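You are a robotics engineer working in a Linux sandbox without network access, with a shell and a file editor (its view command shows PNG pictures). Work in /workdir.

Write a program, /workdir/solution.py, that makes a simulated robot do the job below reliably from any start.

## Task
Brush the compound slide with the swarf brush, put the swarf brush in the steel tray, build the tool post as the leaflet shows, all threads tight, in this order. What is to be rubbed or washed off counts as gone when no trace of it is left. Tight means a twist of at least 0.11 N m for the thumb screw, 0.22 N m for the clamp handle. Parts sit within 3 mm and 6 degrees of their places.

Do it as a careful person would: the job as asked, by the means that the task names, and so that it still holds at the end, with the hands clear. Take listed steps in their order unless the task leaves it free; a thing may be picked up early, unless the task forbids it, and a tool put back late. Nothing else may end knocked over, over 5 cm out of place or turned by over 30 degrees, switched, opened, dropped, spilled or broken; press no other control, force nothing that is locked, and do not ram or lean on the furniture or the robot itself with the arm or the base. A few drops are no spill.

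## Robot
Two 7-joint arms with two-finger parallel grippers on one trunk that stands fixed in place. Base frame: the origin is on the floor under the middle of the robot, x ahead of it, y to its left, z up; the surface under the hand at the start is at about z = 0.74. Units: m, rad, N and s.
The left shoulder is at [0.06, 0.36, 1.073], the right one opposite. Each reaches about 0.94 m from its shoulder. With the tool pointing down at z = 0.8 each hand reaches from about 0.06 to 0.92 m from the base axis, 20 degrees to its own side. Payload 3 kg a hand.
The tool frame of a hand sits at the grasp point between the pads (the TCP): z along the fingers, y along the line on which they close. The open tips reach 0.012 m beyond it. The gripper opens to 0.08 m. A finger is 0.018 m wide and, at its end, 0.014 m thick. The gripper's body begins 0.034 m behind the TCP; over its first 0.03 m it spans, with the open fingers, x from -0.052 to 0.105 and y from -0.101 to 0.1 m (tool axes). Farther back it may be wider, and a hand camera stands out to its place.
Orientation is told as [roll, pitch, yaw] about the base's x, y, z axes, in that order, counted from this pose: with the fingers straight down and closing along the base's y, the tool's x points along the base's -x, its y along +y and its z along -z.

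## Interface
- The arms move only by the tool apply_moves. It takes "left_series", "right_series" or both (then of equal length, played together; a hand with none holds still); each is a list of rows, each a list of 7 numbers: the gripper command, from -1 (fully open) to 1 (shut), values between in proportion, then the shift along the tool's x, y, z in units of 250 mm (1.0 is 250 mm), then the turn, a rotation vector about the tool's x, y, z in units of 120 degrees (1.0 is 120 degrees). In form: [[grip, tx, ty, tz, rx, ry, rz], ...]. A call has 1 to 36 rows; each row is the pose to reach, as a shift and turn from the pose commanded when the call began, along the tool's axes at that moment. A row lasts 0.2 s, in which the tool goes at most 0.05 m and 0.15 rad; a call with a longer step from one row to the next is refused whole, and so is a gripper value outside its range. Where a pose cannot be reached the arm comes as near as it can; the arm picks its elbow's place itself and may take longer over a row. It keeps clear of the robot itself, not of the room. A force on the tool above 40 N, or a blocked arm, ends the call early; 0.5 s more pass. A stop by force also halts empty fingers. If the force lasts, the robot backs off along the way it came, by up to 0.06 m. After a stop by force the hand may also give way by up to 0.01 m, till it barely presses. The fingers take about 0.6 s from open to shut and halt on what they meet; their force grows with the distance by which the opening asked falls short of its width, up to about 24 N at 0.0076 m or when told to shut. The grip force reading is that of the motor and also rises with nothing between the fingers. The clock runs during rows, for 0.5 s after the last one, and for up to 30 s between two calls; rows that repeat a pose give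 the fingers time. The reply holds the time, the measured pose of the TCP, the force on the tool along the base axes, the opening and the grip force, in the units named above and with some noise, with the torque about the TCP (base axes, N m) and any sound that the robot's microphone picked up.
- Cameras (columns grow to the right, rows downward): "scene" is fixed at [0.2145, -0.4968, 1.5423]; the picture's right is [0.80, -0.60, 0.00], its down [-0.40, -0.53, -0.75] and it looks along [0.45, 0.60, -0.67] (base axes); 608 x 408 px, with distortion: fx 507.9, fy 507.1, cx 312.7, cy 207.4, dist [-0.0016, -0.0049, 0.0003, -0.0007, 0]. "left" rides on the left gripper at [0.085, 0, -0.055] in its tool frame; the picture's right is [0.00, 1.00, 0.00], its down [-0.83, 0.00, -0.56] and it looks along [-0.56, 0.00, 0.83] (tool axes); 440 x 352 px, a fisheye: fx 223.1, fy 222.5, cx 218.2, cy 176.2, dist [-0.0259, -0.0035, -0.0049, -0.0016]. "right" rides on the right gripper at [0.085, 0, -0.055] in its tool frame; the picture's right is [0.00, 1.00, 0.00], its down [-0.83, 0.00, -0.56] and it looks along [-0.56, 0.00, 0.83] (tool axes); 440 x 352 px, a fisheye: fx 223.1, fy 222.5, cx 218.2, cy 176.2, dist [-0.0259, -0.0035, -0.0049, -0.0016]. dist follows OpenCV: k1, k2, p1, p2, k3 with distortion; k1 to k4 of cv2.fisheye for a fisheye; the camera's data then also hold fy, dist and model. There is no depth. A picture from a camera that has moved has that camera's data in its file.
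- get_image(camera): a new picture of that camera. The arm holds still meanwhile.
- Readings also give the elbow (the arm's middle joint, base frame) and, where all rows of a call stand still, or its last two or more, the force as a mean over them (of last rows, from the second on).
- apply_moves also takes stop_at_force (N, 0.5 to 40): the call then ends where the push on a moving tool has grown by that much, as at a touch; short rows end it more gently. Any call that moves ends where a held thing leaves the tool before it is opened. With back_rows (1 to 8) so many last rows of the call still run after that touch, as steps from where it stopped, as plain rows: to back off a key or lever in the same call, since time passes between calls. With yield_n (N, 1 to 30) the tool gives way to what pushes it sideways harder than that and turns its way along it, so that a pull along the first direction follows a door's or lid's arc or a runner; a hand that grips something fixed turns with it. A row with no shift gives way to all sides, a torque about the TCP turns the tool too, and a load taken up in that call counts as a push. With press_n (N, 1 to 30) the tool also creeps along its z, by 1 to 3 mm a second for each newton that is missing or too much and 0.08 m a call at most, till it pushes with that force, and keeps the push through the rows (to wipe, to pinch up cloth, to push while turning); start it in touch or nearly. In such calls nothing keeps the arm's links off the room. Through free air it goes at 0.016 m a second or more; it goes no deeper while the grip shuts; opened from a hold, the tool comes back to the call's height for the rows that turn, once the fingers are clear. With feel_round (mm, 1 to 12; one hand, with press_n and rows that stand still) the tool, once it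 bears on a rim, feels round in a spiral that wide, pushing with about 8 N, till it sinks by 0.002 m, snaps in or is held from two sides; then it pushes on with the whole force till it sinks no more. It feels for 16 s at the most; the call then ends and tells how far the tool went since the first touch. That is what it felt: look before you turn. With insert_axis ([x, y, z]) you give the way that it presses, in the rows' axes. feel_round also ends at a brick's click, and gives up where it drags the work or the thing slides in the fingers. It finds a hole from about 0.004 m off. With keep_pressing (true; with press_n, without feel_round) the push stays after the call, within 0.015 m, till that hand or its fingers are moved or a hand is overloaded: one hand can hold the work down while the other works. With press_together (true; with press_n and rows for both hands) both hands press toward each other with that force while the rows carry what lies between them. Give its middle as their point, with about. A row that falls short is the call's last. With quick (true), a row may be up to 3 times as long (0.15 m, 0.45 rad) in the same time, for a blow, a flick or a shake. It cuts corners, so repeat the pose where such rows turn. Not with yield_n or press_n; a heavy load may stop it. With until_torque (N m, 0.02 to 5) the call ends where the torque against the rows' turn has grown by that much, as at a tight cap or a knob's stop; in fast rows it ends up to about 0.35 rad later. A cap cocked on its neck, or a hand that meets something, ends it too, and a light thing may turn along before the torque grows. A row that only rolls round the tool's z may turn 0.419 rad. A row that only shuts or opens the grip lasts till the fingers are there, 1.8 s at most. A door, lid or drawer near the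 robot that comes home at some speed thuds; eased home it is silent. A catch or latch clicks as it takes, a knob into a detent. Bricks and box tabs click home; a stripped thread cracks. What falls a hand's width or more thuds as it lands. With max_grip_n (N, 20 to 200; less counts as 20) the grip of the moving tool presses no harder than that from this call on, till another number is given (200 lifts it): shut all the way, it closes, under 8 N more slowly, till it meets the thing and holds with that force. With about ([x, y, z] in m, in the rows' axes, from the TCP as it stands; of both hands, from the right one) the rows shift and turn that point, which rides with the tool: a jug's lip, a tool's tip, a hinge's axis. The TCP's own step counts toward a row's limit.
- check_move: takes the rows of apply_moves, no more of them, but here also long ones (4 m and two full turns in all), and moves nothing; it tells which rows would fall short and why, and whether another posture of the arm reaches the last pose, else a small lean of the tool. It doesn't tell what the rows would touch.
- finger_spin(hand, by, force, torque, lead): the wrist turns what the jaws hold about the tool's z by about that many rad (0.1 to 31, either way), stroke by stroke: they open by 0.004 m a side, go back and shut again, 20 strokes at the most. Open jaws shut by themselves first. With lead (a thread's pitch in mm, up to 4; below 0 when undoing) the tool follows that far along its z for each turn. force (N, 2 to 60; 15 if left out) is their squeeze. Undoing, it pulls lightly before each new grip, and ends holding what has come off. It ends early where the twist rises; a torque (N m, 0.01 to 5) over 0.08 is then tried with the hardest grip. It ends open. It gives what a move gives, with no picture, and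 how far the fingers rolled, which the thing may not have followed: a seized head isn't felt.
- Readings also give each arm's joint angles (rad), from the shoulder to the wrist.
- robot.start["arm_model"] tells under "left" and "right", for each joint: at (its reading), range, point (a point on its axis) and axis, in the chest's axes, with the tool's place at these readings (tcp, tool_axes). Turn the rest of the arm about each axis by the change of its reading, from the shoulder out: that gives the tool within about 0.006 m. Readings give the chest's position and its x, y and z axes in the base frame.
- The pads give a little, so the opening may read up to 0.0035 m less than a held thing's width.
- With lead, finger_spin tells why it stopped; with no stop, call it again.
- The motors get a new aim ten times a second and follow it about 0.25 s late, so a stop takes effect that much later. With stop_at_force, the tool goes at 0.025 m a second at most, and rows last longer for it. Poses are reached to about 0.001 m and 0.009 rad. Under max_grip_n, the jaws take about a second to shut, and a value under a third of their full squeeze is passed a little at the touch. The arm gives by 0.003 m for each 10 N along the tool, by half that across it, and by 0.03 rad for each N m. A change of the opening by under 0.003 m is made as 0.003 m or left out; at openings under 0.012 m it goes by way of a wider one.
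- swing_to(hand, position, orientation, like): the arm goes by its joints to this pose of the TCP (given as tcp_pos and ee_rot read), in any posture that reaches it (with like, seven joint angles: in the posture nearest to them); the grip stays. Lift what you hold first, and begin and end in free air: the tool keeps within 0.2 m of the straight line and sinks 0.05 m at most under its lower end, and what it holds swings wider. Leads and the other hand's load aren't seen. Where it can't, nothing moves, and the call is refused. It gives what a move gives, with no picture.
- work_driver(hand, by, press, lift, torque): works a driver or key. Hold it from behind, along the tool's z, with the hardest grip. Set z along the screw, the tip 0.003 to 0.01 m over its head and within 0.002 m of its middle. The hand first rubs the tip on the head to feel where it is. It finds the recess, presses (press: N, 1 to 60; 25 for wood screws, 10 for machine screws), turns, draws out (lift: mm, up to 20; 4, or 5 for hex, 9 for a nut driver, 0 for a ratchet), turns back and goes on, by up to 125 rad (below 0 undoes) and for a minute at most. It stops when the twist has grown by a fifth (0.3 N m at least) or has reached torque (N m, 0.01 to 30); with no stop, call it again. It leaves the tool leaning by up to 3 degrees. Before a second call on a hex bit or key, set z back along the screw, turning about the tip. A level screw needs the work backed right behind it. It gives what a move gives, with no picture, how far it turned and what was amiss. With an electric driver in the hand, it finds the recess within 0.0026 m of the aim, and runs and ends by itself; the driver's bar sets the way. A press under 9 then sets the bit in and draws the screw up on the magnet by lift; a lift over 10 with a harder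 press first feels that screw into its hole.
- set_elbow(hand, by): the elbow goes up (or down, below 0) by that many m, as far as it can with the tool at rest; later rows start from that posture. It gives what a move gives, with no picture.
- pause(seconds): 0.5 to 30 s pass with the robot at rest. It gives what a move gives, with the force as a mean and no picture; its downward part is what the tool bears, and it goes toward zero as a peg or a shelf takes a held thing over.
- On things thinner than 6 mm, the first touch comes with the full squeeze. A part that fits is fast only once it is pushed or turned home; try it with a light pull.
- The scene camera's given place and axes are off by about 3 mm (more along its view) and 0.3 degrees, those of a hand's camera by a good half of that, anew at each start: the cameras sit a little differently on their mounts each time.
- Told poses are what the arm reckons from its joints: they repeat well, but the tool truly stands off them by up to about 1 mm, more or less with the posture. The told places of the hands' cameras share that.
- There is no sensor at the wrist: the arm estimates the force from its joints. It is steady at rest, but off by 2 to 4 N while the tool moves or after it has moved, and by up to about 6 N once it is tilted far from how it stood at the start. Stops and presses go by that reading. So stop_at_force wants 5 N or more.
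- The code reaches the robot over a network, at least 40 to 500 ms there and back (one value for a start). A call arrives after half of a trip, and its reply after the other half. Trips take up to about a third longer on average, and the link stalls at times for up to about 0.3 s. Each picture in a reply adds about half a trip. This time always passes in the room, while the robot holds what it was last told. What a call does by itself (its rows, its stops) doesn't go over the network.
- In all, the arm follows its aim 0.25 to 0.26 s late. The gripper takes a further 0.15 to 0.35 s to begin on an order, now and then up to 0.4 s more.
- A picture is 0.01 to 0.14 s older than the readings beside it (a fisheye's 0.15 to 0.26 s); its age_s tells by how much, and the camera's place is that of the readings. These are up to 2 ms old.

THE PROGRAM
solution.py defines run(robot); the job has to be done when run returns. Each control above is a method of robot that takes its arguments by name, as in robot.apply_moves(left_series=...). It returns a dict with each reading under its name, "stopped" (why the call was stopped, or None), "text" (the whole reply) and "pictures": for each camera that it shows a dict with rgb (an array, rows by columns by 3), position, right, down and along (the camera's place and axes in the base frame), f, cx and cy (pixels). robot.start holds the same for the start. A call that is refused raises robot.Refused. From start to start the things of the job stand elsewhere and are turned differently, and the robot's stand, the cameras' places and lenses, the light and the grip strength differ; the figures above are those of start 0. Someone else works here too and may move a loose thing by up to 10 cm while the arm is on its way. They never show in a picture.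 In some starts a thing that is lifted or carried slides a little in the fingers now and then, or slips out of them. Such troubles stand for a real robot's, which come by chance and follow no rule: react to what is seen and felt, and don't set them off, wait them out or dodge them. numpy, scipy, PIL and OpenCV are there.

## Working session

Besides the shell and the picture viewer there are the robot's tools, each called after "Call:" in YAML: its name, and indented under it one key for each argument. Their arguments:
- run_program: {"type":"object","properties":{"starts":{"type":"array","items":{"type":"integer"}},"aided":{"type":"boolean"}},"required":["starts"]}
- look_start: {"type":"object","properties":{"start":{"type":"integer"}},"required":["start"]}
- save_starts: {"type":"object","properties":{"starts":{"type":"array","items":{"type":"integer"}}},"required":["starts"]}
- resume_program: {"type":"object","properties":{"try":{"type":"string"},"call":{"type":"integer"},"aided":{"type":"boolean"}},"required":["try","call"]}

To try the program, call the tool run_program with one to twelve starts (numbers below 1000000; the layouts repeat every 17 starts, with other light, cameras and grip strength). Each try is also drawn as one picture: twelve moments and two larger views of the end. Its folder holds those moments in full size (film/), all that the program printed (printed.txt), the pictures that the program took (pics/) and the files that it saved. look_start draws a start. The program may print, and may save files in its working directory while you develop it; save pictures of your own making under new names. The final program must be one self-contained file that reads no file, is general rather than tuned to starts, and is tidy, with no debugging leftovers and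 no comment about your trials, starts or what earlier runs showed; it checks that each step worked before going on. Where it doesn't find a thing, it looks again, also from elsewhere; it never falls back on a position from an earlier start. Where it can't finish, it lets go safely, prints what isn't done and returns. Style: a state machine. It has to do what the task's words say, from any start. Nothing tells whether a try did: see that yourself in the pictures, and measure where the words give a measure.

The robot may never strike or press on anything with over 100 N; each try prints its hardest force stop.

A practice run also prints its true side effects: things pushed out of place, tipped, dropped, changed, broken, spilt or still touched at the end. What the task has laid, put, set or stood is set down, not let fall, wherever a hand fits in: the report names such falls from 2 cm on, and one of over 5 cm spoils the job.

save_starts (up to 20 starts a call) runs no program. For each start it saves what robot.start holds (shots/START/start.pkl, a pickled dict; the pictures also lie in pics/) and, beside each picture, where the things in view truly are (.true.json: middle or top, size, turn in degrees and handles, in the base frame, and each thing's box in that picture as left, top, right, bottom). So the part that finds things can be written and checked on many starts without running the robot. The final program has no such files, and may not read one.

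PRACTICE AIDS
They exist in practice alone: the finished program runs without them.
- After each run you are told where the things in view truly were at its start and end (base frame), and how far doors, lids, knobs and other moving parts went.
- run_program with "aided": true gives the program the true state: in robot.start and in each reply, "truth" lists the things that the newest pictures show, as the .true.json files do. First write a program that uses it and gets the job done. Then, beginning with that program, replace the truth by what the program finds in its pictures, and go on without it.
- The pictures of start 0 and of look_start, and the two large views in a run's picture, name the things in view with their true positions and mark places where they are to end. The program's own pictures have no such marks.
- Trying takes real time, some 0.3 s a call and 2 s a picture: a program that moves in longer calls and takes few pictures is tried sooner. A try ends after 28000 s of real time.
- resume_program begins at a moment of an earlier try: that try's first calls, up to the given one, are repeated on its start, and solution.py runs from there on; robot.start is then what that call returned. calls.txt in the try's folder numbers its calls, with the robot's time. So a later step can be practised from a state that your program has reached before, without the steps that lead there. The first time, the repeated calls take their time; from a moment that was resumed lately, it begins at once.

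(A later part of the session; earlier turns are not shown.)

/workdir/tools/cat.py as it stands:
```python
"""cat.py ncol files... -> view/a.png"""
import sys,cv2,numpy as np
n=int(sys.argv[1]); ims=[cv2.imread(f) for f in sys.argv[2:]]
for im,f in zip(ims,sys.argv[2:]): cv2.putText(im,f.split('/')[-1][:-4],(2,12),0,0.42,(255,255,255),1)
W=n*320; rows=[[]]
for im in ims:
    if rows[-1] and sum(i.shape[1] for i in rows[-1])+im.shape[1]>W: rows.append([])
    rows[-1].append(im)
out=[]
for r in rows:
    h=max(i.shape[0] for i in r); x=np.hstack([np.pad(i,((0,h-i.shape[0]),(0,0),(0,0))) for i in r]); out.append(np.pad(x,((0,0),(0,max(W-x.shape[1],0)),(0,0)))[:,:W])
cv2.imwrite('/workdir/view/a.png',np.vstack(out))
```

Call:
run_program:
  starts: [57,40,65,20]
  aided: true

```text
start 57: the program ran to its end; ended at 1116 s after 473 calls; force stops 0; side effects: none; picture: runs/055_start57/film.png
truly, at the start (base frame, m): swarf brush middle [0.66, 0.3, 0.768], turned -90.0 degrees; compound slide middle [0.785, 0.097, 0.803], turned -145.0 degrees; post tray top [0.745, 0.437, 0.759], turned -90.0 degrees; centre sleeve middle [0.634, -0.258, 0.761], turned 60.0 degrees; tool turret middle [0.849, 0.268, 0.776], turned 169.0 degrees; blue turning tool middle [0.783, 0.347, 0.768], turned -90.0 degrees; red turning tool middle [0.782, -0.085, 0.768], turned 90.0 degrees; thrust washer middle [0.66, -0.143, 0.764], turned -90.0 degrees; spacing collar middle [0.587, 0.054, 0.752], turned 90.0 degrees; thumb screw middle [0.558, 0.098, 0.747], turned 10.0 degrees; thumb screw middle [0.699, -0.075, 0.762], turned 40.0 degrees; thumb screw middle [0.694, -0.191, 0.762], turned -157.0 degrees; thumb screw middle [0.594, 0.272, 0.755], turned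 179.0 degrees; clamp handle middle [0.8, -0.16, 0.781], turned 0.0 degrees
truly, at the end (base frame, m): swarf brush middle [0.66, 0.3, 0.768], turned -90.0 degrees; compound slide middle [0.784, 0.108, 0.803], turned -170.0 degrees; post tray top [0.745, 0.436, 0.759], turned -90.0 degrees; tool turret middle [0.843, 0.118, 0.802], turned 100.0 degrees; blue turning tool middle [0.783, 0.346, 0.768], turned -90.0 degrees; red turning tool middle [0.782, -0.086, 0.768], turned 90.0 degrees; thrust washer middle [0.843, 0.119, 0.825], turned -112.0 degrees; spacing collar middle [0.843, 0.119, 0.834], turned 114.0 degrees; thumb screw middle [0.558, 0.098, 0.747], turned 10.0 degrees; thumb screw middle [0.704, -0.08, 0.762], turned -34.0 degrees; thumb screw middle [0.691, -0.185, 0.762], turned 129.0 degrees; thumb screw middle [0.66, 0.136, 0.776], turned 79.0 degrees; clamp handle middle [0.876, 0.119, 0.868], turned 0.0 degrees; steel tray middle [0.745, 0.436, 0.764], turned -90.0 degrees
truly, parts that move: green brush bristles turns from 0 (shut) to 50 (open) degrees: 0.6 at the start, 0.6 to 0.6 on the way, 0.6 at the end
clamp: the compound slide is no longer where it was
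The job is done.

start 40: the program ran to its end; ended at 1238 s after 484 calls; force stops 0; side effects: none; picture: runs/055_start40/film.png
truly, at the start (base frame, m): swarf brush middle [0.66, 0.3, 0.768], turned -90.0 degrees; compound slide middle [0.785, 0.097, 0.803], turned -145.0 degrees; post tray top [0.745, 0.437, 0.759], turned -90.0 degrees; index pin middle [0.881, -0.05, 0.765], turned -95.0 degrees; centre sleeve middle [0.634, -0.258, 0.761], turned 60.0 degrees; tool turret middle [0.849, 0.268, 0.776], turned 169.0 degrees; blue turning tool middle [0.783, 0.347, 0.768], turned -90.0 degrees; red turning tool middle [0.782, -0.085, 0.768], turned 90.0 degrees; thrust washer middle [0.66, -0.143, 0.764], turned -90.0 degrees; spacing collar middle [0.587, 0.054, 0.752], turned 90.0 degrees; thumb screw middle [0.558, 0.098, 0.747], turned 10.0 degrees; thumb screw middle [0.699, -0.075, 0.762], turned 40.0 degrees; thumb screw middle [0.694, -0.191, 0.762], turned -157.0 degrees; thumb screw middle [0.594, 0.272, 0.755], turned 179.0 degrees; clamp handle middle [0.8, -0.16, 0.781], turned 0.0 degrees; green brush bristles middle [0.66, 0.199, 0.769], turned to 0.6 degrees (shut 0.0, open 50.0)
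truly, at the end (base frame, m): swarf brush middle [0.66, 0.3, 0.768], turned -91.0 degrees; compound slide middle [0.791, 0.099, 0.803], turned -155.0 degrees; post tray top [0.745, 0.437, 0.759], turned -90.0 degrees; tool turret middle [0.845, 0.125, 0.802], turned 115.0 degrees; blue turning tool middle [0.783, 0.347, 0.768], turned -90.0 degrees; red turning tool middle [0.782, -0.085, 0.768], turned 90.0 degrees; thrust washer middle [0.845, 0.125, 0.825], turned -122.0 degrees; spacing collar middle [0.845, 0.125, 0.834], turned -174.0 degrees; thumb screw middle [0.558, 0.098, 0.747], turned 10.0 degrees; thumb screw middle [0.704, -0.08, 0.762], turned -34.0 degrees; thumb screw middle [0.691, -0.185, 0.762], turned 129.0 degrees; thumb screw middle [0.705, 0.211, 0.762], turned 4.0 degrees; clamp handle middle [0.872, 0.144, 0.868], turned 35.0 degrees; steel tray middle [0.745, 0.437, 0.764], turned -90.0 degrees
truly, parts that move: green brush bristles turns from 0 (shut) to 50 (open) degrees: 0.6 at the start, 0.6 to 0.7 on the way, 0.6 at the end
secure: the left arm was held up: stopped in row 8 (left hand): the held thing left the tool; the commanded pose is now the measured one
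clamp: the clamp handle does not sit in its place
The job is done.

start 65: the program ran to its end; ended at 796 s after 365 calls; force stops 0; side effects: none; picture: runs/055_start65/film.png
truly, at the start (base frame, m): swarf brush middle [0.66, 0.3, 0.768], turned -90.0 degrees; compound slide middle [0.77, 0.074, 0.803], turned -90.0 degrees; post tray top [0.745, 0.437, 0.759], turned -90.0 degrees; index pin middle [0.607, 0.148, 0.765], turned -80.0 degrees; centre sleeve middle [0.783, -0.242, 0.776], turned -121.0 degrees; tool turret middle [0.764, 0.255, 0.776], turned -60.0 degrees; blue turning tool middle [0.783, 0.347, 0.768], turned -90.0 degrees; red turning tool middle [0.782, -0.085, 0.768], turned 90.0 degrees; thrust washer middle [0.66, -0.143, 0.764], turned -90.0 degrees; spacing collar middle [0.672, -0.263, 0.752], turned -1.0 degrees; thumb screw middle [0.868, 0.364, 0.762], turned -123.0 degrees; thumb screw middle [0.603, 0.074, 0.758], turned 147.0 degrees; thumb screw middle [0.855, 0.198, 0.762], turned 12.0 degrees; thumb screw middle [0.681, -0.006, 0.762], turned -105.0 degrees; clamp handle middle [0.8, -0.16, 0.781], turned 0.0 degrees; green brush bristles middle [0.66, 0.199, 0.769], turned to 0.6 degrees (shut 0.0, open 50.0)
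truly, at the end (base frame, m): swarf brush middle [0.66, 0.3, 0.768], turned -90.0 degrees; compound slide middle [0.77, 0.074, 0.803], turned -90.0 degrees; post tray top [0.745, 0.437, 0.759], turned -90.0 degrees; tool turret middle [0.771, 0.134, 0.802], turned -90.0 degrees; blue turning tool middle [0.783, 0.347, 0.768], turned -90.0 degrees; red turning tool middle [0.782, -0.085, 0.768], turned 90.0 degrees; thrust washer middle [0.771, 0.135, 0.825], turned -61.0 degrees; spacing collar middle [0.77, 0.135, 0.834], turned 28.0 degrees; thumb screw middle [0.868, 0.364, 0.762], turned -123.0 degrees; thumb screw middle [0.66, 0.135, 0.776], turned -153.0 degrees; thumb screw middle [0.855, 0.198, 0.762], turned 12.0 degrees; thumb screw middle [0.681, -0.006, 0.762], turned -110.0 degrees; clamp handle middle [0.797, 0.154, 0.868], turned 37.0 degrees; steel tray middle [0.745, 0.437, 0.764], turned -90.0 degrees
truly, parts that move: green brush bristles turns from 0 (shut) to 50 (open) degrees: 0.6 at the start, 0.6 to 0.6 on the way, 0.6 at the end
The job is done.

start 20: the program ran to its end; ended at 865 s after 341 calls; force stops 0; side effects: none; picture: runs/055_start20/film.png
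truly, at the start (base frame, m): swarf brush middle [0.66, 0.15, 0.768], turned -90.0 degrees; compound slide middle [0.77, -0.076, 0.803], turned -90.0 degrees; post tray top [0.745, 0.287, 0.759], turned -90.0 degrees; index pin middle [0.622, -0.191, 0.765], turned -44.0 degrees; centre sleeve middle [0.756, -0.368, 0.776], turned -51.0 degrees; tool turret middle [0.736, 0.08, 0.776], turned -175.0 degrees; blue turning tool middle [0.783, 0.197, 0.768], turned -90.0 degrees; red turning tool middle [0.782, -0.235, 0.768], turned 90.0 degrees; thrust washer middle [0.66, -0.293, 0.764], turned -90.0 degrees; spacing collar middle [0.856, -0.084, 0.762], turned -163.0 degrees; thumb screw middle [0.876, -0.22, 0.762], turned -24.0 degrees; thumb screw middle [0.864, -0.142, 0.762], turned -77.0 degrees; thumb screw middle [0.663, 0.011, 0.762], turned -49.0 degrees; thumb screw middle [0.624, -0.047, 0.762], turned -21.0 degrees; clamp handle middle [0.8, -0.31, 0.781], turned 0.0 degrees; steel tray middle [0.745, 0.287, 0.764], turned -90.0 degrees
truly, at the end (base frame, m): swarf brush middle [0.66, 0.15, 0.768], turned -90.0 degrees; compound slide middle [0.77, -0.076, 0.803], turned -90.0 degrees; post tray top [0.745, 0.287, 0.759], turned -90.0 degrees; centre sleeve middle [0.77, -0.015, 0.802], turned -54.0 degrees; tool turret middle [0.77, -0.016, 0.802], turned 90.0 degrees; blue turning tool middle [0.783, 0.197, 0.768], turned -90.0 degrees; red turning tool middle [0.782, -0.235, 0.768], turned 90.0 degrees; thrust washer middle [0.771, -0.016, 0.825], turned -70.0 degrees; spacing collar middle [0.77, -0.015, 0.834], turned -149.0 degrees; thumb screw middle [0.876, -0.22, 0.762], turned -24.0 degrees; thumb screw middle [0.864, -0.142, 0.762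], turned -77.0 degrees; thumb screw middle [0.663, 0.011, 0.762], turned -49.0 degrees; thumb screw middle [0.624, -0.048, 0.762], turned -21.0 degrees; clamp handle middle [0.767, 0.017, 0.868], turned 95.0 degrees
truly, parts that move: green brush bristles turns from 0 (shut) to 50 (open) degrees: 0.6 at the start, 0.6 to 0.6 on the way, 0.6 at the end
The job is done.
```

```bash
cd /workdir && for r in 055_start57 055_start40 055_start65 055_start20; do echo == $r; awk '/RUN_DOWN/{f=1} f' runs/$r/log.txt | grep -E "====|stroke|torque  |  torque|turned|REL|SETBACK|truth compound" | awk '/ALIGN/{g=1} g' | cut -c1-150; done
```

```text
== 055_start57
[380 904s] ==== ALIGN tool turret real 1221s
[387 916s]      truth compound slide err [ 0.  -1.1  0.3] tilt 0/0 yaw 33/-147.0 z 0.803 
[387 916s] ==== CLAMP clamp handle real 1232s
[387 916s] turned 0.0 past -41.44
[387 916s] plan stroke left 32.9 tilt 19.99 run 150 opening 41.1 [-1.08  2.32 -4.45] 115.0
[393 938s] stroke 0.6 150 138.46 force [ 3.9 -0.4  1.5] STOP
[393 938s]   torque [ 0.02 -0.16  0.15] [ 0.04  0.04 -0.14] opening 27.8
[395 940s] stroke 0.6 -12 -12.36 force [-1.1  0.6 -1.2] 
[395 940s]   torque [ 0.05 -0.01 -0.15] [-0.25 -0.12 -0.14] opening 40.8
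[399 946s]      truth compound slide err [  3.  -12.2   0.3] tilt 0/0 yaw 32/-165.0 z 0.803 
[399 946s] SETBACK the compound slide is no longer where it was
[399 946s] ==== RECOVER clamp handle real 1293s
[401 950s] ==== SURVEY clamp handle real 1295s
[437 1021s]      truth compound slide err [  2.6 -11.    0.3] tilt 0/0 yaw 33/-165.0 z 0.803 
[437 1021s]      truth compound slide err [-0.9 -0.   0.3] tilt 0/0 yaw 16/-165.0 z 0.803 
[437 1021s] ==== CLAMP clamp handle real 1357s
[437 1021s] turned 95.07 past 53.63
[437 1021s] plan stroke left 34.25 tilt 20.0 run 90 opening 41.1 [-3.08  0.   -3.04] 180.0
[445 1058s] stroke 0.6 90 88.87 force [-3.4  3.5  4.9] 
[445 1058s]   torque [-0.01 -0.11 -0.06] [-0.42 -0.3   0.37] opening 27.6
[447 1060s] stroke 0.6 -12 -11.94 force [0.1 0.4 0. ] 
[447 1060s]   torque [-0.22  0.07 -0.1 ] [-0.08 -0.01 -0.13] opening 40.6
[451 1065s]      truth compound slide err [-0.9 -2.4  0.3] tilt 0/0 yaw 13/-168.0 z 0.803 
[451 1065s] turned 0.97 past 54.6
[451 1065s] plan stroke left 32.04 tilt 19.99 run 120 opening 41.1 [-2.52 -1.77 -3.04] -145.0
[459 1091s] stroke 0.6 120 119.63 force [4.2 2.2 1.6] 
[459 1091s]   torque [-0.1  -0.17  0.08] [-0.03 -0.04  0.28] opening 27.6
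[461 1094s] stroke 0.6 -12 -12.01 force [-0.2  0.5 -0.4] 
[461 1094s]   torque [ 0.04 -0.11 -0.08] [-0.19 -0.05 -0.15] opening 41.5
[465 1099s]      truth compound slide err [-0.5 -1.2  0.3] tilt 0/0 yaw 11/-170.0 z 0.803 
[465 1099s] turned 0.66 past 55.27
[465 1099s] REL 6 clamp past 56.74 carrier -170.0
[465 1099s] ==== INSPECT  real 1472s
[472 1110s]      truth compound slide err [-0.6 -1.3  0.3] tilt 0/0 yaw 11/-170.0 z 0.803 
[472 1110s] ==== FINISH  real 1482s
== 055_start40
[391 1010s] ==== ALIGN tool turret real 1226s
[398 1024s]      truth compound slide err [0.3 0.  0.1] tilt 0/0 yaw 35/-145.0 z 0.803 
[398 1024s] ==== CLAMP clamp handle real 1237s
[398 1024s] turned 0.0 past -38.08
[398 1024s] plan stroke left 4.04 tilt 0.12 run 135 opening 41.1 [-0.   0.   0.5] -35.0
[404 1049s] stroke 0.6 135 123.89 force [-5.3 -0.7 -0.2] STOP
[404 1049s]   torque [ 0.14 -0.13  0.  ] [ 0.23  0.14 -0.1 ] opening 27.8
[406 1052s] stroke 0.6 -12 -12.15 force [-1.9 -0.8 -3. ] 
[406 1052s]   torque [ 0.2   0.12 -0.05] [ 0.2  -0.17 -0.01] opening 40.8
[410 1058s]      truth compound slide err [-1.5  1.3  0.1] tilt 0/0 yaw 34/-149.0 z 0.803 
[415 1067s] SETBACK the clamp handle does not sit in its place
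[415 1067s] ==== RECOVER clamp handle real 1303s
[417 1072s] ==== SURVEY clamp handle real 1307s
[448 1142s]      truth compound slide err [-1.   0.3  0.1] tilt 0/0 yaw 31/-149.0 z 0.803 
[448 1142s]      truth compound slide err [-0.4 -0.4  0.1] tilt 0/0 yaw 30/-149.0 z 0.803 
[448 1142s] ==== CLAMP clamp handle real 1363s
[448 1142s] turned 91.18 past 53.09
[448 1142s] plan stroke left 4.79 tilt 30.11 run 90 opening 41.1 [-4.91  3.44 -1.11] 145.0
[456 1177s] stroke 0.6 65.0 64.09 force [ 0.6 -1.5  0. ] 
[456 1177s]   torque [0.2  0.14 0.16] [ 0.27 -0.2   0.69] opening 27.5
[458 1180s] stroke 0.6 -12 -12.15 force [-0.4 -1.8  0.9] 
[458 1180s]   torque [ 0.47 -0.04  0.33] [0.48 0.18 0.14] opening 41.6
[464 1190s]      truth compound slide err [-0.5  2.4  0.1] tilt 0/0 yaw 29/-153.0 z 0.803 
[464 1190s] turned 3.5 past 56.6
[464 1190s] plan stroke left 2.92 tilt 12.11 run 75 opening 41.1 [-0.51  0.36  2.43] 145.0
[470 1210s] stroke 0.6 65.0 49.63 force [-2.4 -1.9  0.2] STOP
[470 1210s]   torque [ 0.26 -0.02 -0.04] [ 0.44 -0.05  0.17] opening 27.5
[472 1213s] stroke 0.6 -12 -12.31 force [-0.5 -1.2  1.3] 
[472 1213s]   torque [0.31 0.02 0.19] [0.21 0.06 0.02] opening 41.6
[476 1219s]      truth compound slide err [-0.1  0.9  0.1] tilt 0/0 yaw 27/-155.0 z 0.803 
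[476 1219s] turned -2.55 past 54.05
[476 1219s] REL 6 clamp past 51.67 carrier -155.0
[476 1219s] ==== INSPECT  real 1456s
[483 1232s]      truth compound slide err [ 0.2 -0.4  0.1] tilt 0/0 yaw 25/-155.0 z 0.803 
[483 1232s] ==== FINISH  real 1467s
== 055_start65
[314 701s] ==== ALIGN tool turret real 906s
[321 713s]      truth compound slide err [0.3 1.1 0.2] tilt 0/0 yaw 90/-90.0 z 0.803 
[321 713s] ==== CLAMP clamp handle real 916s
[321 713s] turned 0.0 past -41.92
[321 713s] plan stroke left 1.24 tilt 0.08 run 180 opening 41.1 [-0.   0.   0.5] 145.0
[327 732s] stroke 0.6 151.92 87.49 force [ 0.7 -1.4  0.7] STOP
[327 732s]   torque [0.13 0.01 0.07] [0.1  0.07 0.02] opening 27.8
[329 734s] stroke 0.6 -12 -12.32 force [-0.4 -0.5 -0.4] 
[329 734s]   torque [0.02 0.14 0.16] [-0.05 -0.06  0.1 ] opening 40.6
[333 739s]      truth compound slide err [-0.3  1.2  0.2] tilt 0/0 yaw 90/-90.0 z 0.803 
[333 739s] turned 82.84 past 40.92
[333 739s] plan stroke left 1.34 tilt 0.08 run 180 opening 41.1 [-0.   0.   0.5] 145.0
[339 752s] stroke 0.6 69.08 8.42 force [-0.8 -0.2  0.3] STOP
[339 752s]   torque [0.14 0.06 0.08] [0.17 0.05 0.11] opening 27.8
[341 754s] stroke 0.6 -12 -12.32 force [ 0.4 -1.2  0.2] 
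[341 754s]   torque [0.06 0.2  0.18] [ 0.05 -0.08  0.23] opening 40.6
[345 758s]      truth compound slide err [-0.4  1.   0.2] tilt 0/0 yaw 90/-90.0 z 0.803 
[345 758s] turned -5.36 past 35.56
[345 758s] plan stroke left 1.24 tilt 0.08 run 180 opening 41.1 [-0.   0.   0.5] 145.0
[351 772s] stroke 0.6 74.44 16.1 force [ 0.7 -0.9  1.5] STOP
[351 772s]   torque [ 0.19 -0.02  0.13] [0.27 0.   0.07] opening 27.8
[353 774s] stroke 0.6 -12 -12.32 force [ 0.2 -1.4 -0.7] 
[353 774s]   torque [0.31 0.02 0.05] [0.13 0.07 0.19] opening 40.6
[357 779s]      truth compound slide err [0.  1.  0.2] tilt 0/0 yaw 90/-90.0 z 0.803 
[357 779s] turned -0.4 past 35.16
[357 779s] REL 6 clamp past 22.86 carrier -90.0
[357 779s] ==== INSPECT  real 1023s
[364 790s]      truth compound slide err [0.3 1.  0.2] tilt 0/0 yaw 90/-90.0 z 0.803 
[364 790s] ==== FINISH  real 1032s
== 055_start20
[290 747s] ==== ALIGN tool turret real 948s
[297 760s]      truth compound slide err [ 0.2 -0.   0.2] tilt 0/0 yaw 90/-90.0 z 0.803 
[297 760s] ==== CLAMP clamp handle real 959s
[297 760s] turned 0.0 past -39.29
[297 760s] plan stroke right 1.41 tilt 0.03 run 180 opening 41.1 [-0.   0.   0.5] 145.0
[303 782s] stroke 0.6 149.29 90.42 force [-5.2  0.4  0.9] STOP
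[303 782s]   torque [-0.28 -0.07  0.11] [-0.21 -0.11 -0.02] opening 27.8
[305 785s] stroke 0.6 -12 -12.43 force [0.6 0.2 2.1] 
[305 785s]   torque [-0.3  -0.06 -0.02] [-0.21  0.09  0.02] opening 40.6
[309 791s]      truth compound slide err [-0.1  0.8  0.2] tilt 0/0 yaw 90/-90.0 z 0.803 
[309 791s] turned 61.92 past 22.63
[309 791s] plan stroke right 2.07 tilt 0.03 run 135 opening 41.1 [-0.   0.   0.5] 145.0
[315 809s] stroke 0.6 87.37 28.82 force [-1.6  0.   1. ] STOP
[315 809s]   torque [-0.12 -0.15 -0.09] [-0.2  -0.08 -0.2 ] opening 27.5
[317 811s] stroke 0.6 -12 -12.38 force [-0.2 -0.1  0.1] 
[317 811s]   torque [-0.17 -0.11 -0.1 ] [-0.13 -0.05 -0.07] opening 41.5
[321 817s]      truth compound slide err [0.1 0.6 0.2] tilt 0/0 yaw 90/-90.0 z 0.803 
[321 817s] turned 0.3 past 22.93
[321 817s] plan stroke right 2.07 tilt 0.04 run 135 opening 41.1 [-0.   0.   0.5] 145.0
[327 835s] stroke 0.6 87.07 28.13 force [-2.8  0.3  1.7] STOP
[327 835s]   torque [ 0.21 -0.06 -0.05] [-0.18 -0.23 -0.15] opening 27.8
[329 838s] stroke 0.6 -12 -12.38 force [-0.5  1.1  1.9] 
[329 838s]   torque [-0.18 -0.12 -0.07] [-0.18 -0.1  -0.07] opening 40.6
[333 843s]      truth compound slide err [-0.2  0.7  0.2] tilt 0/0 yaw 90/-90.0 z 0.803 
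[333 843s] turned 0.16 past 23.09
[333 843s] REL 6 clamp past 25.12 carrier -90.0
[333 843s] ==== INSPECT  real 1070s
[340 858s]      truth compound slide err [-0.2  0.2  0.2] tilt 0/0 yaw 90/-90.0 z 0.803 
[340 858s] ==== FINISH  real 1082s
```

```bash
cd /workdir && ls runs/055_start65/v033* runs/055_start65/v034* runs/055_start40/v041* runs/055_start20/v0309*; sed -n '/^\[333 /p;/^\[345 /p' runs/055_start65/log.txt | cut -c1-150; sed -n '/^\[41[0-5] /p' runs/055_start40/log.txt | cut -c1-150; python3 tools/cat.py 3 runs/055_start65/v0333*handle* runs/055_start65/v0345*handle* runs/055_start20/v0309*handle*; cat src/j*
```

```text
runs/055_start20/v0309_confirm_slide_53.png
runs/055_start20/v0309_seat_handle_54.png
runs/055_start40/v0410_confirm_slide_76.png
runs/055_start40/v0410_seat_handle_77.png
runs/055_start40/v0415_seat_handle_78.png
runs/055_start65/v0333_confirm_slide_55.png
runs/055_start65/v0333_seat_handle_56.png
runs/055_start65/v0345_confirm_slide_57.png
runs/055_start65/v0345_seat_handle_58.png
[333 739s] confirm compound slide 0.82 0.66 [-0.73  0.13 -0.    0.   -0.    0.11]
[333 739s]      truth compound slide err [-0.3  1.2  0.2] tilt 0/0 yaw 90/-90.0 z 0.803 
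[333 739s] seat clamp handle 0.53 0.44 [-0.07 -0.02  0.3   0.07 -0.19  4.08]
[333 739s]      truth clamp handle err [  6.  -11.2   0.6] tilt 0/0 yaw 19/42.0 z 0.868 
[333 739s] turned 82.84 past 40.92
[333 739s] plan stroke left 1.34 tilt 0.08 run 180 opening 41.1 [-0.   0.   0.5] 145.0
[345 758s] confirm compound slide 0.85 0.65 [-0.14 -0.18  0.    0.   -0.    0.05]
[345 758s]      truth compound slide err [-0.4  1.   0.2] tilt 0/0 yaw 90/-90.0 z 0.803 
[345 758s] seat clamp handle 0.59 0.54 [ 0.02  0.11  0.58 -0.09  0.12  9.44]
[345 758s]      truth clamp handle err [ 3.8 -6.3  0.5] tilt 0/0 yaw 24/38.0 z 0.868 
[345 758s] turned -5.36 past 35.56
[345 758s] plan stroke left 1.24 tilt 0.08 run 180 opening 41.1 [-0.   0.   0.5] 145.0
[410 1058s] confirm compound slide 0.52 0.69 [ 1.61  2.72 -0.    0.   -0.   -0.68]
[410 1058s]      truth compound slide err [-1.5  1.3  0.1] tilt 0/0 yaw 34/-149.0 z 0.803 
[410 1058s] seat clamp handle 0.26 0.08 [-0.04  0.03  0.45 -0.18  0.04 -4.37]
[410 1058s]      truth clamp handle err [-5.7  5.5  0.5] tilt 0/0 yaw 45/41.0 z 0.868 
[415 1067s] seat clamp handle 0.31 0.37 [ 0.37 -0.29 -2.12  0.35  0.17  2.83]
[415 1067s]      truth clamp handle err [-2.3  1.7 -1.9] tilt 0/0 yaw 37/41.0 z 0.868 
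[415 1067s] SETBACK the clamp handle does not sit in its place
[415 1067s] ==== RECOVER clamp handle real 1303s


# ---------------------------------------------------------------- keeping the bench up to date from pictures

TOOL_PLAY = (3, 3, 1, 0.01, 0.02, 0.05)
SEAT_PLAY = {RED_TOOL: TOOL_PLAY, BLUE_TOOL: TOOL_PLAY, TURRET: (1, 1, 2, 0.02, 0.02, 0.05),
             HANDLE: (0.5, 0.5, 2, 0.02, 0.02, 0.15)}


def find_bench(views):
    """The board and the leaflet, roughly, from pictures taken high above the table."""
    face = block((-140, 140), (-360, 285), (-15, 0), 'board')
    poses = spread_over(range(600, 900, 14), range(-350, 350, 14), 755, range(-16, 17, 4))
    pose, contrast = best_rectangle(views, (1, 1, -2), face, poses)
    board = Thing(BOARD, pose)
    outlined = fit({board: LEVEL, **{view.lens: MOUNT for view in views}}, views, [], (10, 6, 3))
    trace('board', board.place, heading(board.pose), contrast, outlined)
    if contrast < 8:
        raise Setback('the board is not found')
    poses = board.pose @ spread_over(range(150, 300, 12), range(-300, 300, 12), -15, range(-20, 21, 4))
    leaflet = Thing(LEAFLET, best_rectangle(views, (0, 0, 1), LEAFLET.shapes[0], poses)[0])
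    fit({leaflet: LEVEL * 2}, views, [board], (10, 6, 3))
    return Bench(board, leaflet)


def calibrate(bench, views, arms):
    """Find how the cameras sit on their mounts, from what is known to lie level, and the fingers before them."""
    slack = {thing: LEVEL for thing in [bench.board, bench.leaflet] + bench.spare(SLIDE)}
    fit({**slack, **{arm.lens: MOUNT * 1.5 for arm in arms}}, views, bench.scene(), (5, 3, 2) if bench.things else (8, 5, 3, 2))
    for arm in arms:
        offsets = []
        for view in (view for view in views if view.lens is arm.lens):
            told = view.hand.pose @ inv(arm.offset)
            pads, hand = Thing(PADS, told), view.hand
            view.hand = Thing(Kind('hand', HOUSING), told)
            fit({pads: pivoting(pads, told, (1, 1.5, 0.7, 0.001, 0.001, 0.001))}, [view], [])
            view.hand = hand
            offsets.append(point_in(inv(told), pads.place))
        arm.pads = np.median(offsets, 0)
        trace('calibration', arm.side, step_between(np.eye(4), arm.lens.pose) * np.repeat([1, 57.3], 3), 'pads', arm.pads, np.std(offsets, 0))


def confirm(bench, thing, views):
    """Fit a thing anew near where it was; tell whether the views still show it there.

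    The slide is fitted without the parts on it, since these have some play.
    """
    whole, others = (Thing(SLIDE, thing.pose), [thing]) if thing.kind is SLIDE else (bench.whole(thing), bench.group(thing))
    scene = bench.scene(*others)
    for view in views:
        view.expect(scene)
    if support(whole.kind, whole.pose[None], views)[1][0] < 0.01 * norm(whole.kind.skin[1]).sum():
        return True
    if thing in bench.fitted.values():
        offers = [Thing(whole.kind, whole.pose @ turn('z', angle)) for angle in (0, -4, 4)]
        merits = [fit({offer: LEVEL * (0.12, 0.12, 1, 1, 1, 0.15)}, views, scene) for offer in offers]
        outlined, whole = max(merits), offers[np.argmax(merits)]
    elif thing.kind in (SLIDE, TRAY):
        outlined = fit({whole: LEVEL * (0.3, 0.3, 1, 1, 1, 0.1)}, views, scene)
    else:
        outlined = refine(whole, views, scene, bench.terrain(*others), (8, 5, 3, 2))[0]
    share = coloured(whole, views)[1]
    trace('confirm', thing.kind.name, outlined, share, step_between(thing.pose, whole.pose) * np.repeat([1, 57.3], 3))
    seen('confirm', views, [whole], scene)
    if outlined + 0.3 * max(share, -0.6) < (0.55 if len(views) > 1 else 0.45) or outlined < 0.35:
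        return False
    bench.move(thing, whole.pose)
    return True


def find_nearby(bench, thing, views):
    """Search for a thing round where it was thought to be; tell whether it is found."""
    found = search([thing.kind], views, bench.scene(thing))
    trace('refound', [other.place for other in found])
    if not found or norm(found[0].place - thing.place) > 125:
        return False
    thing.pose = found[0].pose
    return True


def track(bench, thing, views):
    """Follow a thing. If it is gone it is forgotten, unless it belongs to the post: that is searched for as a whole."""
    if confirm(bench, thing, nearest_views(views, thing.place + 8 * UP, 4)):
        return
    if thing.kind is SLIDE or thing in bench.fitted.values():
        for whole in search([bench.whole(thing).kind], views, bench.scene(*bench.group(thing))):
            bench.move(thing, whole.pose)
    else:
        bench.things.remove(thing)


def find_things(bench, views, arms):
    """Keep what the views bear out, and search them for all that is missing."""
    for thing in [thing for thing in bench.things if thing.kind is TURRET or thing not in bench.fitted.values()]:
        track(bench, thing, views)
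    searches = [(tier, False, bench.mirages) for tier in TIERS] + [(sum(TIERS, []), True, bench.mirages)]
    searches += [(sum(TIERS, []), any_look, ()) for any_look in (False, True) if bench.mirages]
    for tier, any_look, shunned in searches:
        missing = list((Counter(tier) - Counter(thing.kind for thing in bench.things)).elements())
        if missing:
            bench.things += search(missing, views, bench.scene(), any_look, shunned)
        if SLIDE in missing and not bench.fitted:
            calibrate(bench, views, arms)
    trace('found', len(bench.things), 'missing', [kind.name for kind in Counter(sum(TIERS, [])) - Counter(thing.kind for thing in bench.things)])


def check_hold(bench, arm, view):
    """Find how the load lies between the pads: as it was grasped, unless the view speaks clearly for a slip."""
    load, pads, scene = arm.load, arm.pose @ shift(z=4), bench.scene(arm.load)
    grasped = Thing(load.kind, arm.pose @ arm.grasped)
    view.expect(scene)

    def in_sight(thing):
        return len(find_edges(view, thing, scene + [thing], 2).points)

    def tried(pose, spreads, reaches):
        thing = Thing(load.kind, pose)
        outlined = fit({thing: pivoting(thing, pads, spreads)}, [view], scene, reaches)
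        slip = step_between(pads, thing.pose @ inv(grasped.pose) @ pads)
        merit = (outlined - 0.35 + 0.3 * coloured(thing, [view])[1]) * min(in_sight(thing) / (in_sight(grasped) + 1), 1)
        return merit - 0.012 * norm(slip[:3]) - 0.25 * norm(slip[3:]), thing.pose

    slides = [pads @ shift(x, 0, z) @ turn('y', angle) @ inv(pads) @ grasped.pose
              for x in (-10, -5, 0, 5, 10) for z in (-4, 0, 4, 8) for angle in range(-42, 43, 6)]
    gained, shown = support(load.kind, np.array(slides), [view], 3)
    starts = [grasped.pose, load.pose] + [slides[i] for i in np.argsort(-gained / (shown + shown.mean() + 1e-6))[:3]]
    kept = tried(grasped.pose, (0.3, 0.3, 0.3, 0.005, 0.005, 0.005), (3, 2))
    slid = max((tried(pose, (2, 0.3, 2, 0.01, 0.12, 0.01), (8, 5, 3, 2)) for pose in starts), key=lambda offer: offer[0])
    moved = norm(apply(slid[1] - grasped.pose, load.kind.skin[0])).max()
    if max(kept[0], slid[0]) > 0.15 and in_sight(load) > 7:
        load.pose = (slid if slid[0] > kept[0] + 0.15 and moved > 2.7 else kept)[1]
    trace('hold', load.kind.name, 'points', in_sight(grasped), 'kept', kept[0], 'slid', slid[0], step_between(np.eye(4), inv(pads) @ slid[1] @ inv(grasped.pose) @ pads)[[0, 2, 4]] * (1, 1, 57.3), 'SLID' if load.pose is slid[1] else '', 'opening', arm.opening)
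    seen('hold', [view], [load], scene)
    arm.hold = inv(arm.pose) @ load.pose


def with_lever(seated, views):
    """This pose of the handle, turned to where the lever's outline shows best."""
    def shown(pose):
        edges = [find_edges(view, Thing(LEVER, pose), [Thing(HANDLE, pose)], 3) for view in views]
        return sum((found.match(np.zeros(len(found.points)), 1.5)[1] - 0.3).sum() for found in edges)
    return max((seated @ turn('z', angle) for angle in range(0, 360, 3)), key=shown)


def misfit(bench, part, seated, views):
    """Fit a part that should sit at one of these poses; tell how far off it is, where 1 is just allowed."""
    scene, whole = bench.scene(*bench.group(part)), bench.whole(part)
    for view in views:
        view.expect(scene)
    spreads = SEAT_PLAY.get(part.kind, (0.5, 0.5, 2, 0.02, 0.02, 0.05))

    def tried(pose, start):
        found = Thing(whole.kind, pose @ start)
        outlined = fit({found: pivoting(found, pose, spreads)}, views, scene, (8, 5, 3, 2))
        return outlined + 0.3 * coloured(found, views)[1], outlined, found, pose

    starts = [turn('z', angle) for angle in ((0, -4, 4) if part.kind in SEAT_PLAY else (0,))]
    if part.kind in TOOLS:
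        strays = spread_over(range(-28, 29, 4), range(-8, 9, 2), 0, range(-15, 16, 3))
        starts.append(strays[np.argmax(support(part.kind, seated[0] @ strays, views, 3)[0])])
    offers = itertools.starmap(tried, itertools.product(seated, starts))
    _, outlined, found, pose = max(offers, key=lambda offer: offer[0])
    off = step_between(pose, found.pose)
    trace('seat', part.kind.name, outlined, coloured(found, views)[1], off * np.repeat([1, 57.3], 3))
    seen('seat', views, [found], scene)
    if outlined < 0.35:
        return np.inf
    bench.move(part, nudged(pose, off * (1, 1, 0, 0, 0, 1)))
    return max(norm(off[:3]) / 3, np.degrees(norm(off[3:5] if part.kind is HANDLE else off[3:])) / 6)


def swarf_grain(slide, view):
    """The fine light and dark pattern on the part of the slide where the swarf lies, zero where it is hidden."""
    xs, ys = np.mgrid[-46:46:0.7, -40:40:0.7]
    points = apply(slide.pose, SWARF + np.dstack([xs, ys, 0 * xs]))
    pixels = view.project(points)
    shown = sample(view.depth, pixels) > norm(points - view.eye) - 5
    inside = ndimage.binary_erosion(shown, iterations=4) & (np.abs(xs) < 36) & (np.abs(ys) < 30.5)
    light = np.log(sample(view.rgb, pixels).mean(2) + 10) * inside
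    fine, coarse = (ndimage.gaussian_filter(light, width) / (ndimage.gaussian_filter(1.0 * inside, width) + 1e-6)
                    for width in (0.8, 2.4))
    swarfed(light, (fine - coarse) * inside)
    return (fine - coarse) * inside


def swarf_left(first, now):
    """The share of its first pattern that is left in the worst quarter of the swarf; what is hidden counts as left."""
    both = (first != 0) & (now != 0)
    quarters = [(xs, ys) for xs in (slice(66), slice(66, None)) for ys in (slice(57), slice(57, None))]
    shares = [(first * now)[part].sum() / (first * first * both)[part].sum() if both[part].sum() > 300 else 1.0
              for part in quarters if np.count_nonzero(first[part]) > 600]
    trace('swarf left', np.array(shares), [int(both[part].sum()) for part in quarters])
    return max(shares, default=1.0)
```

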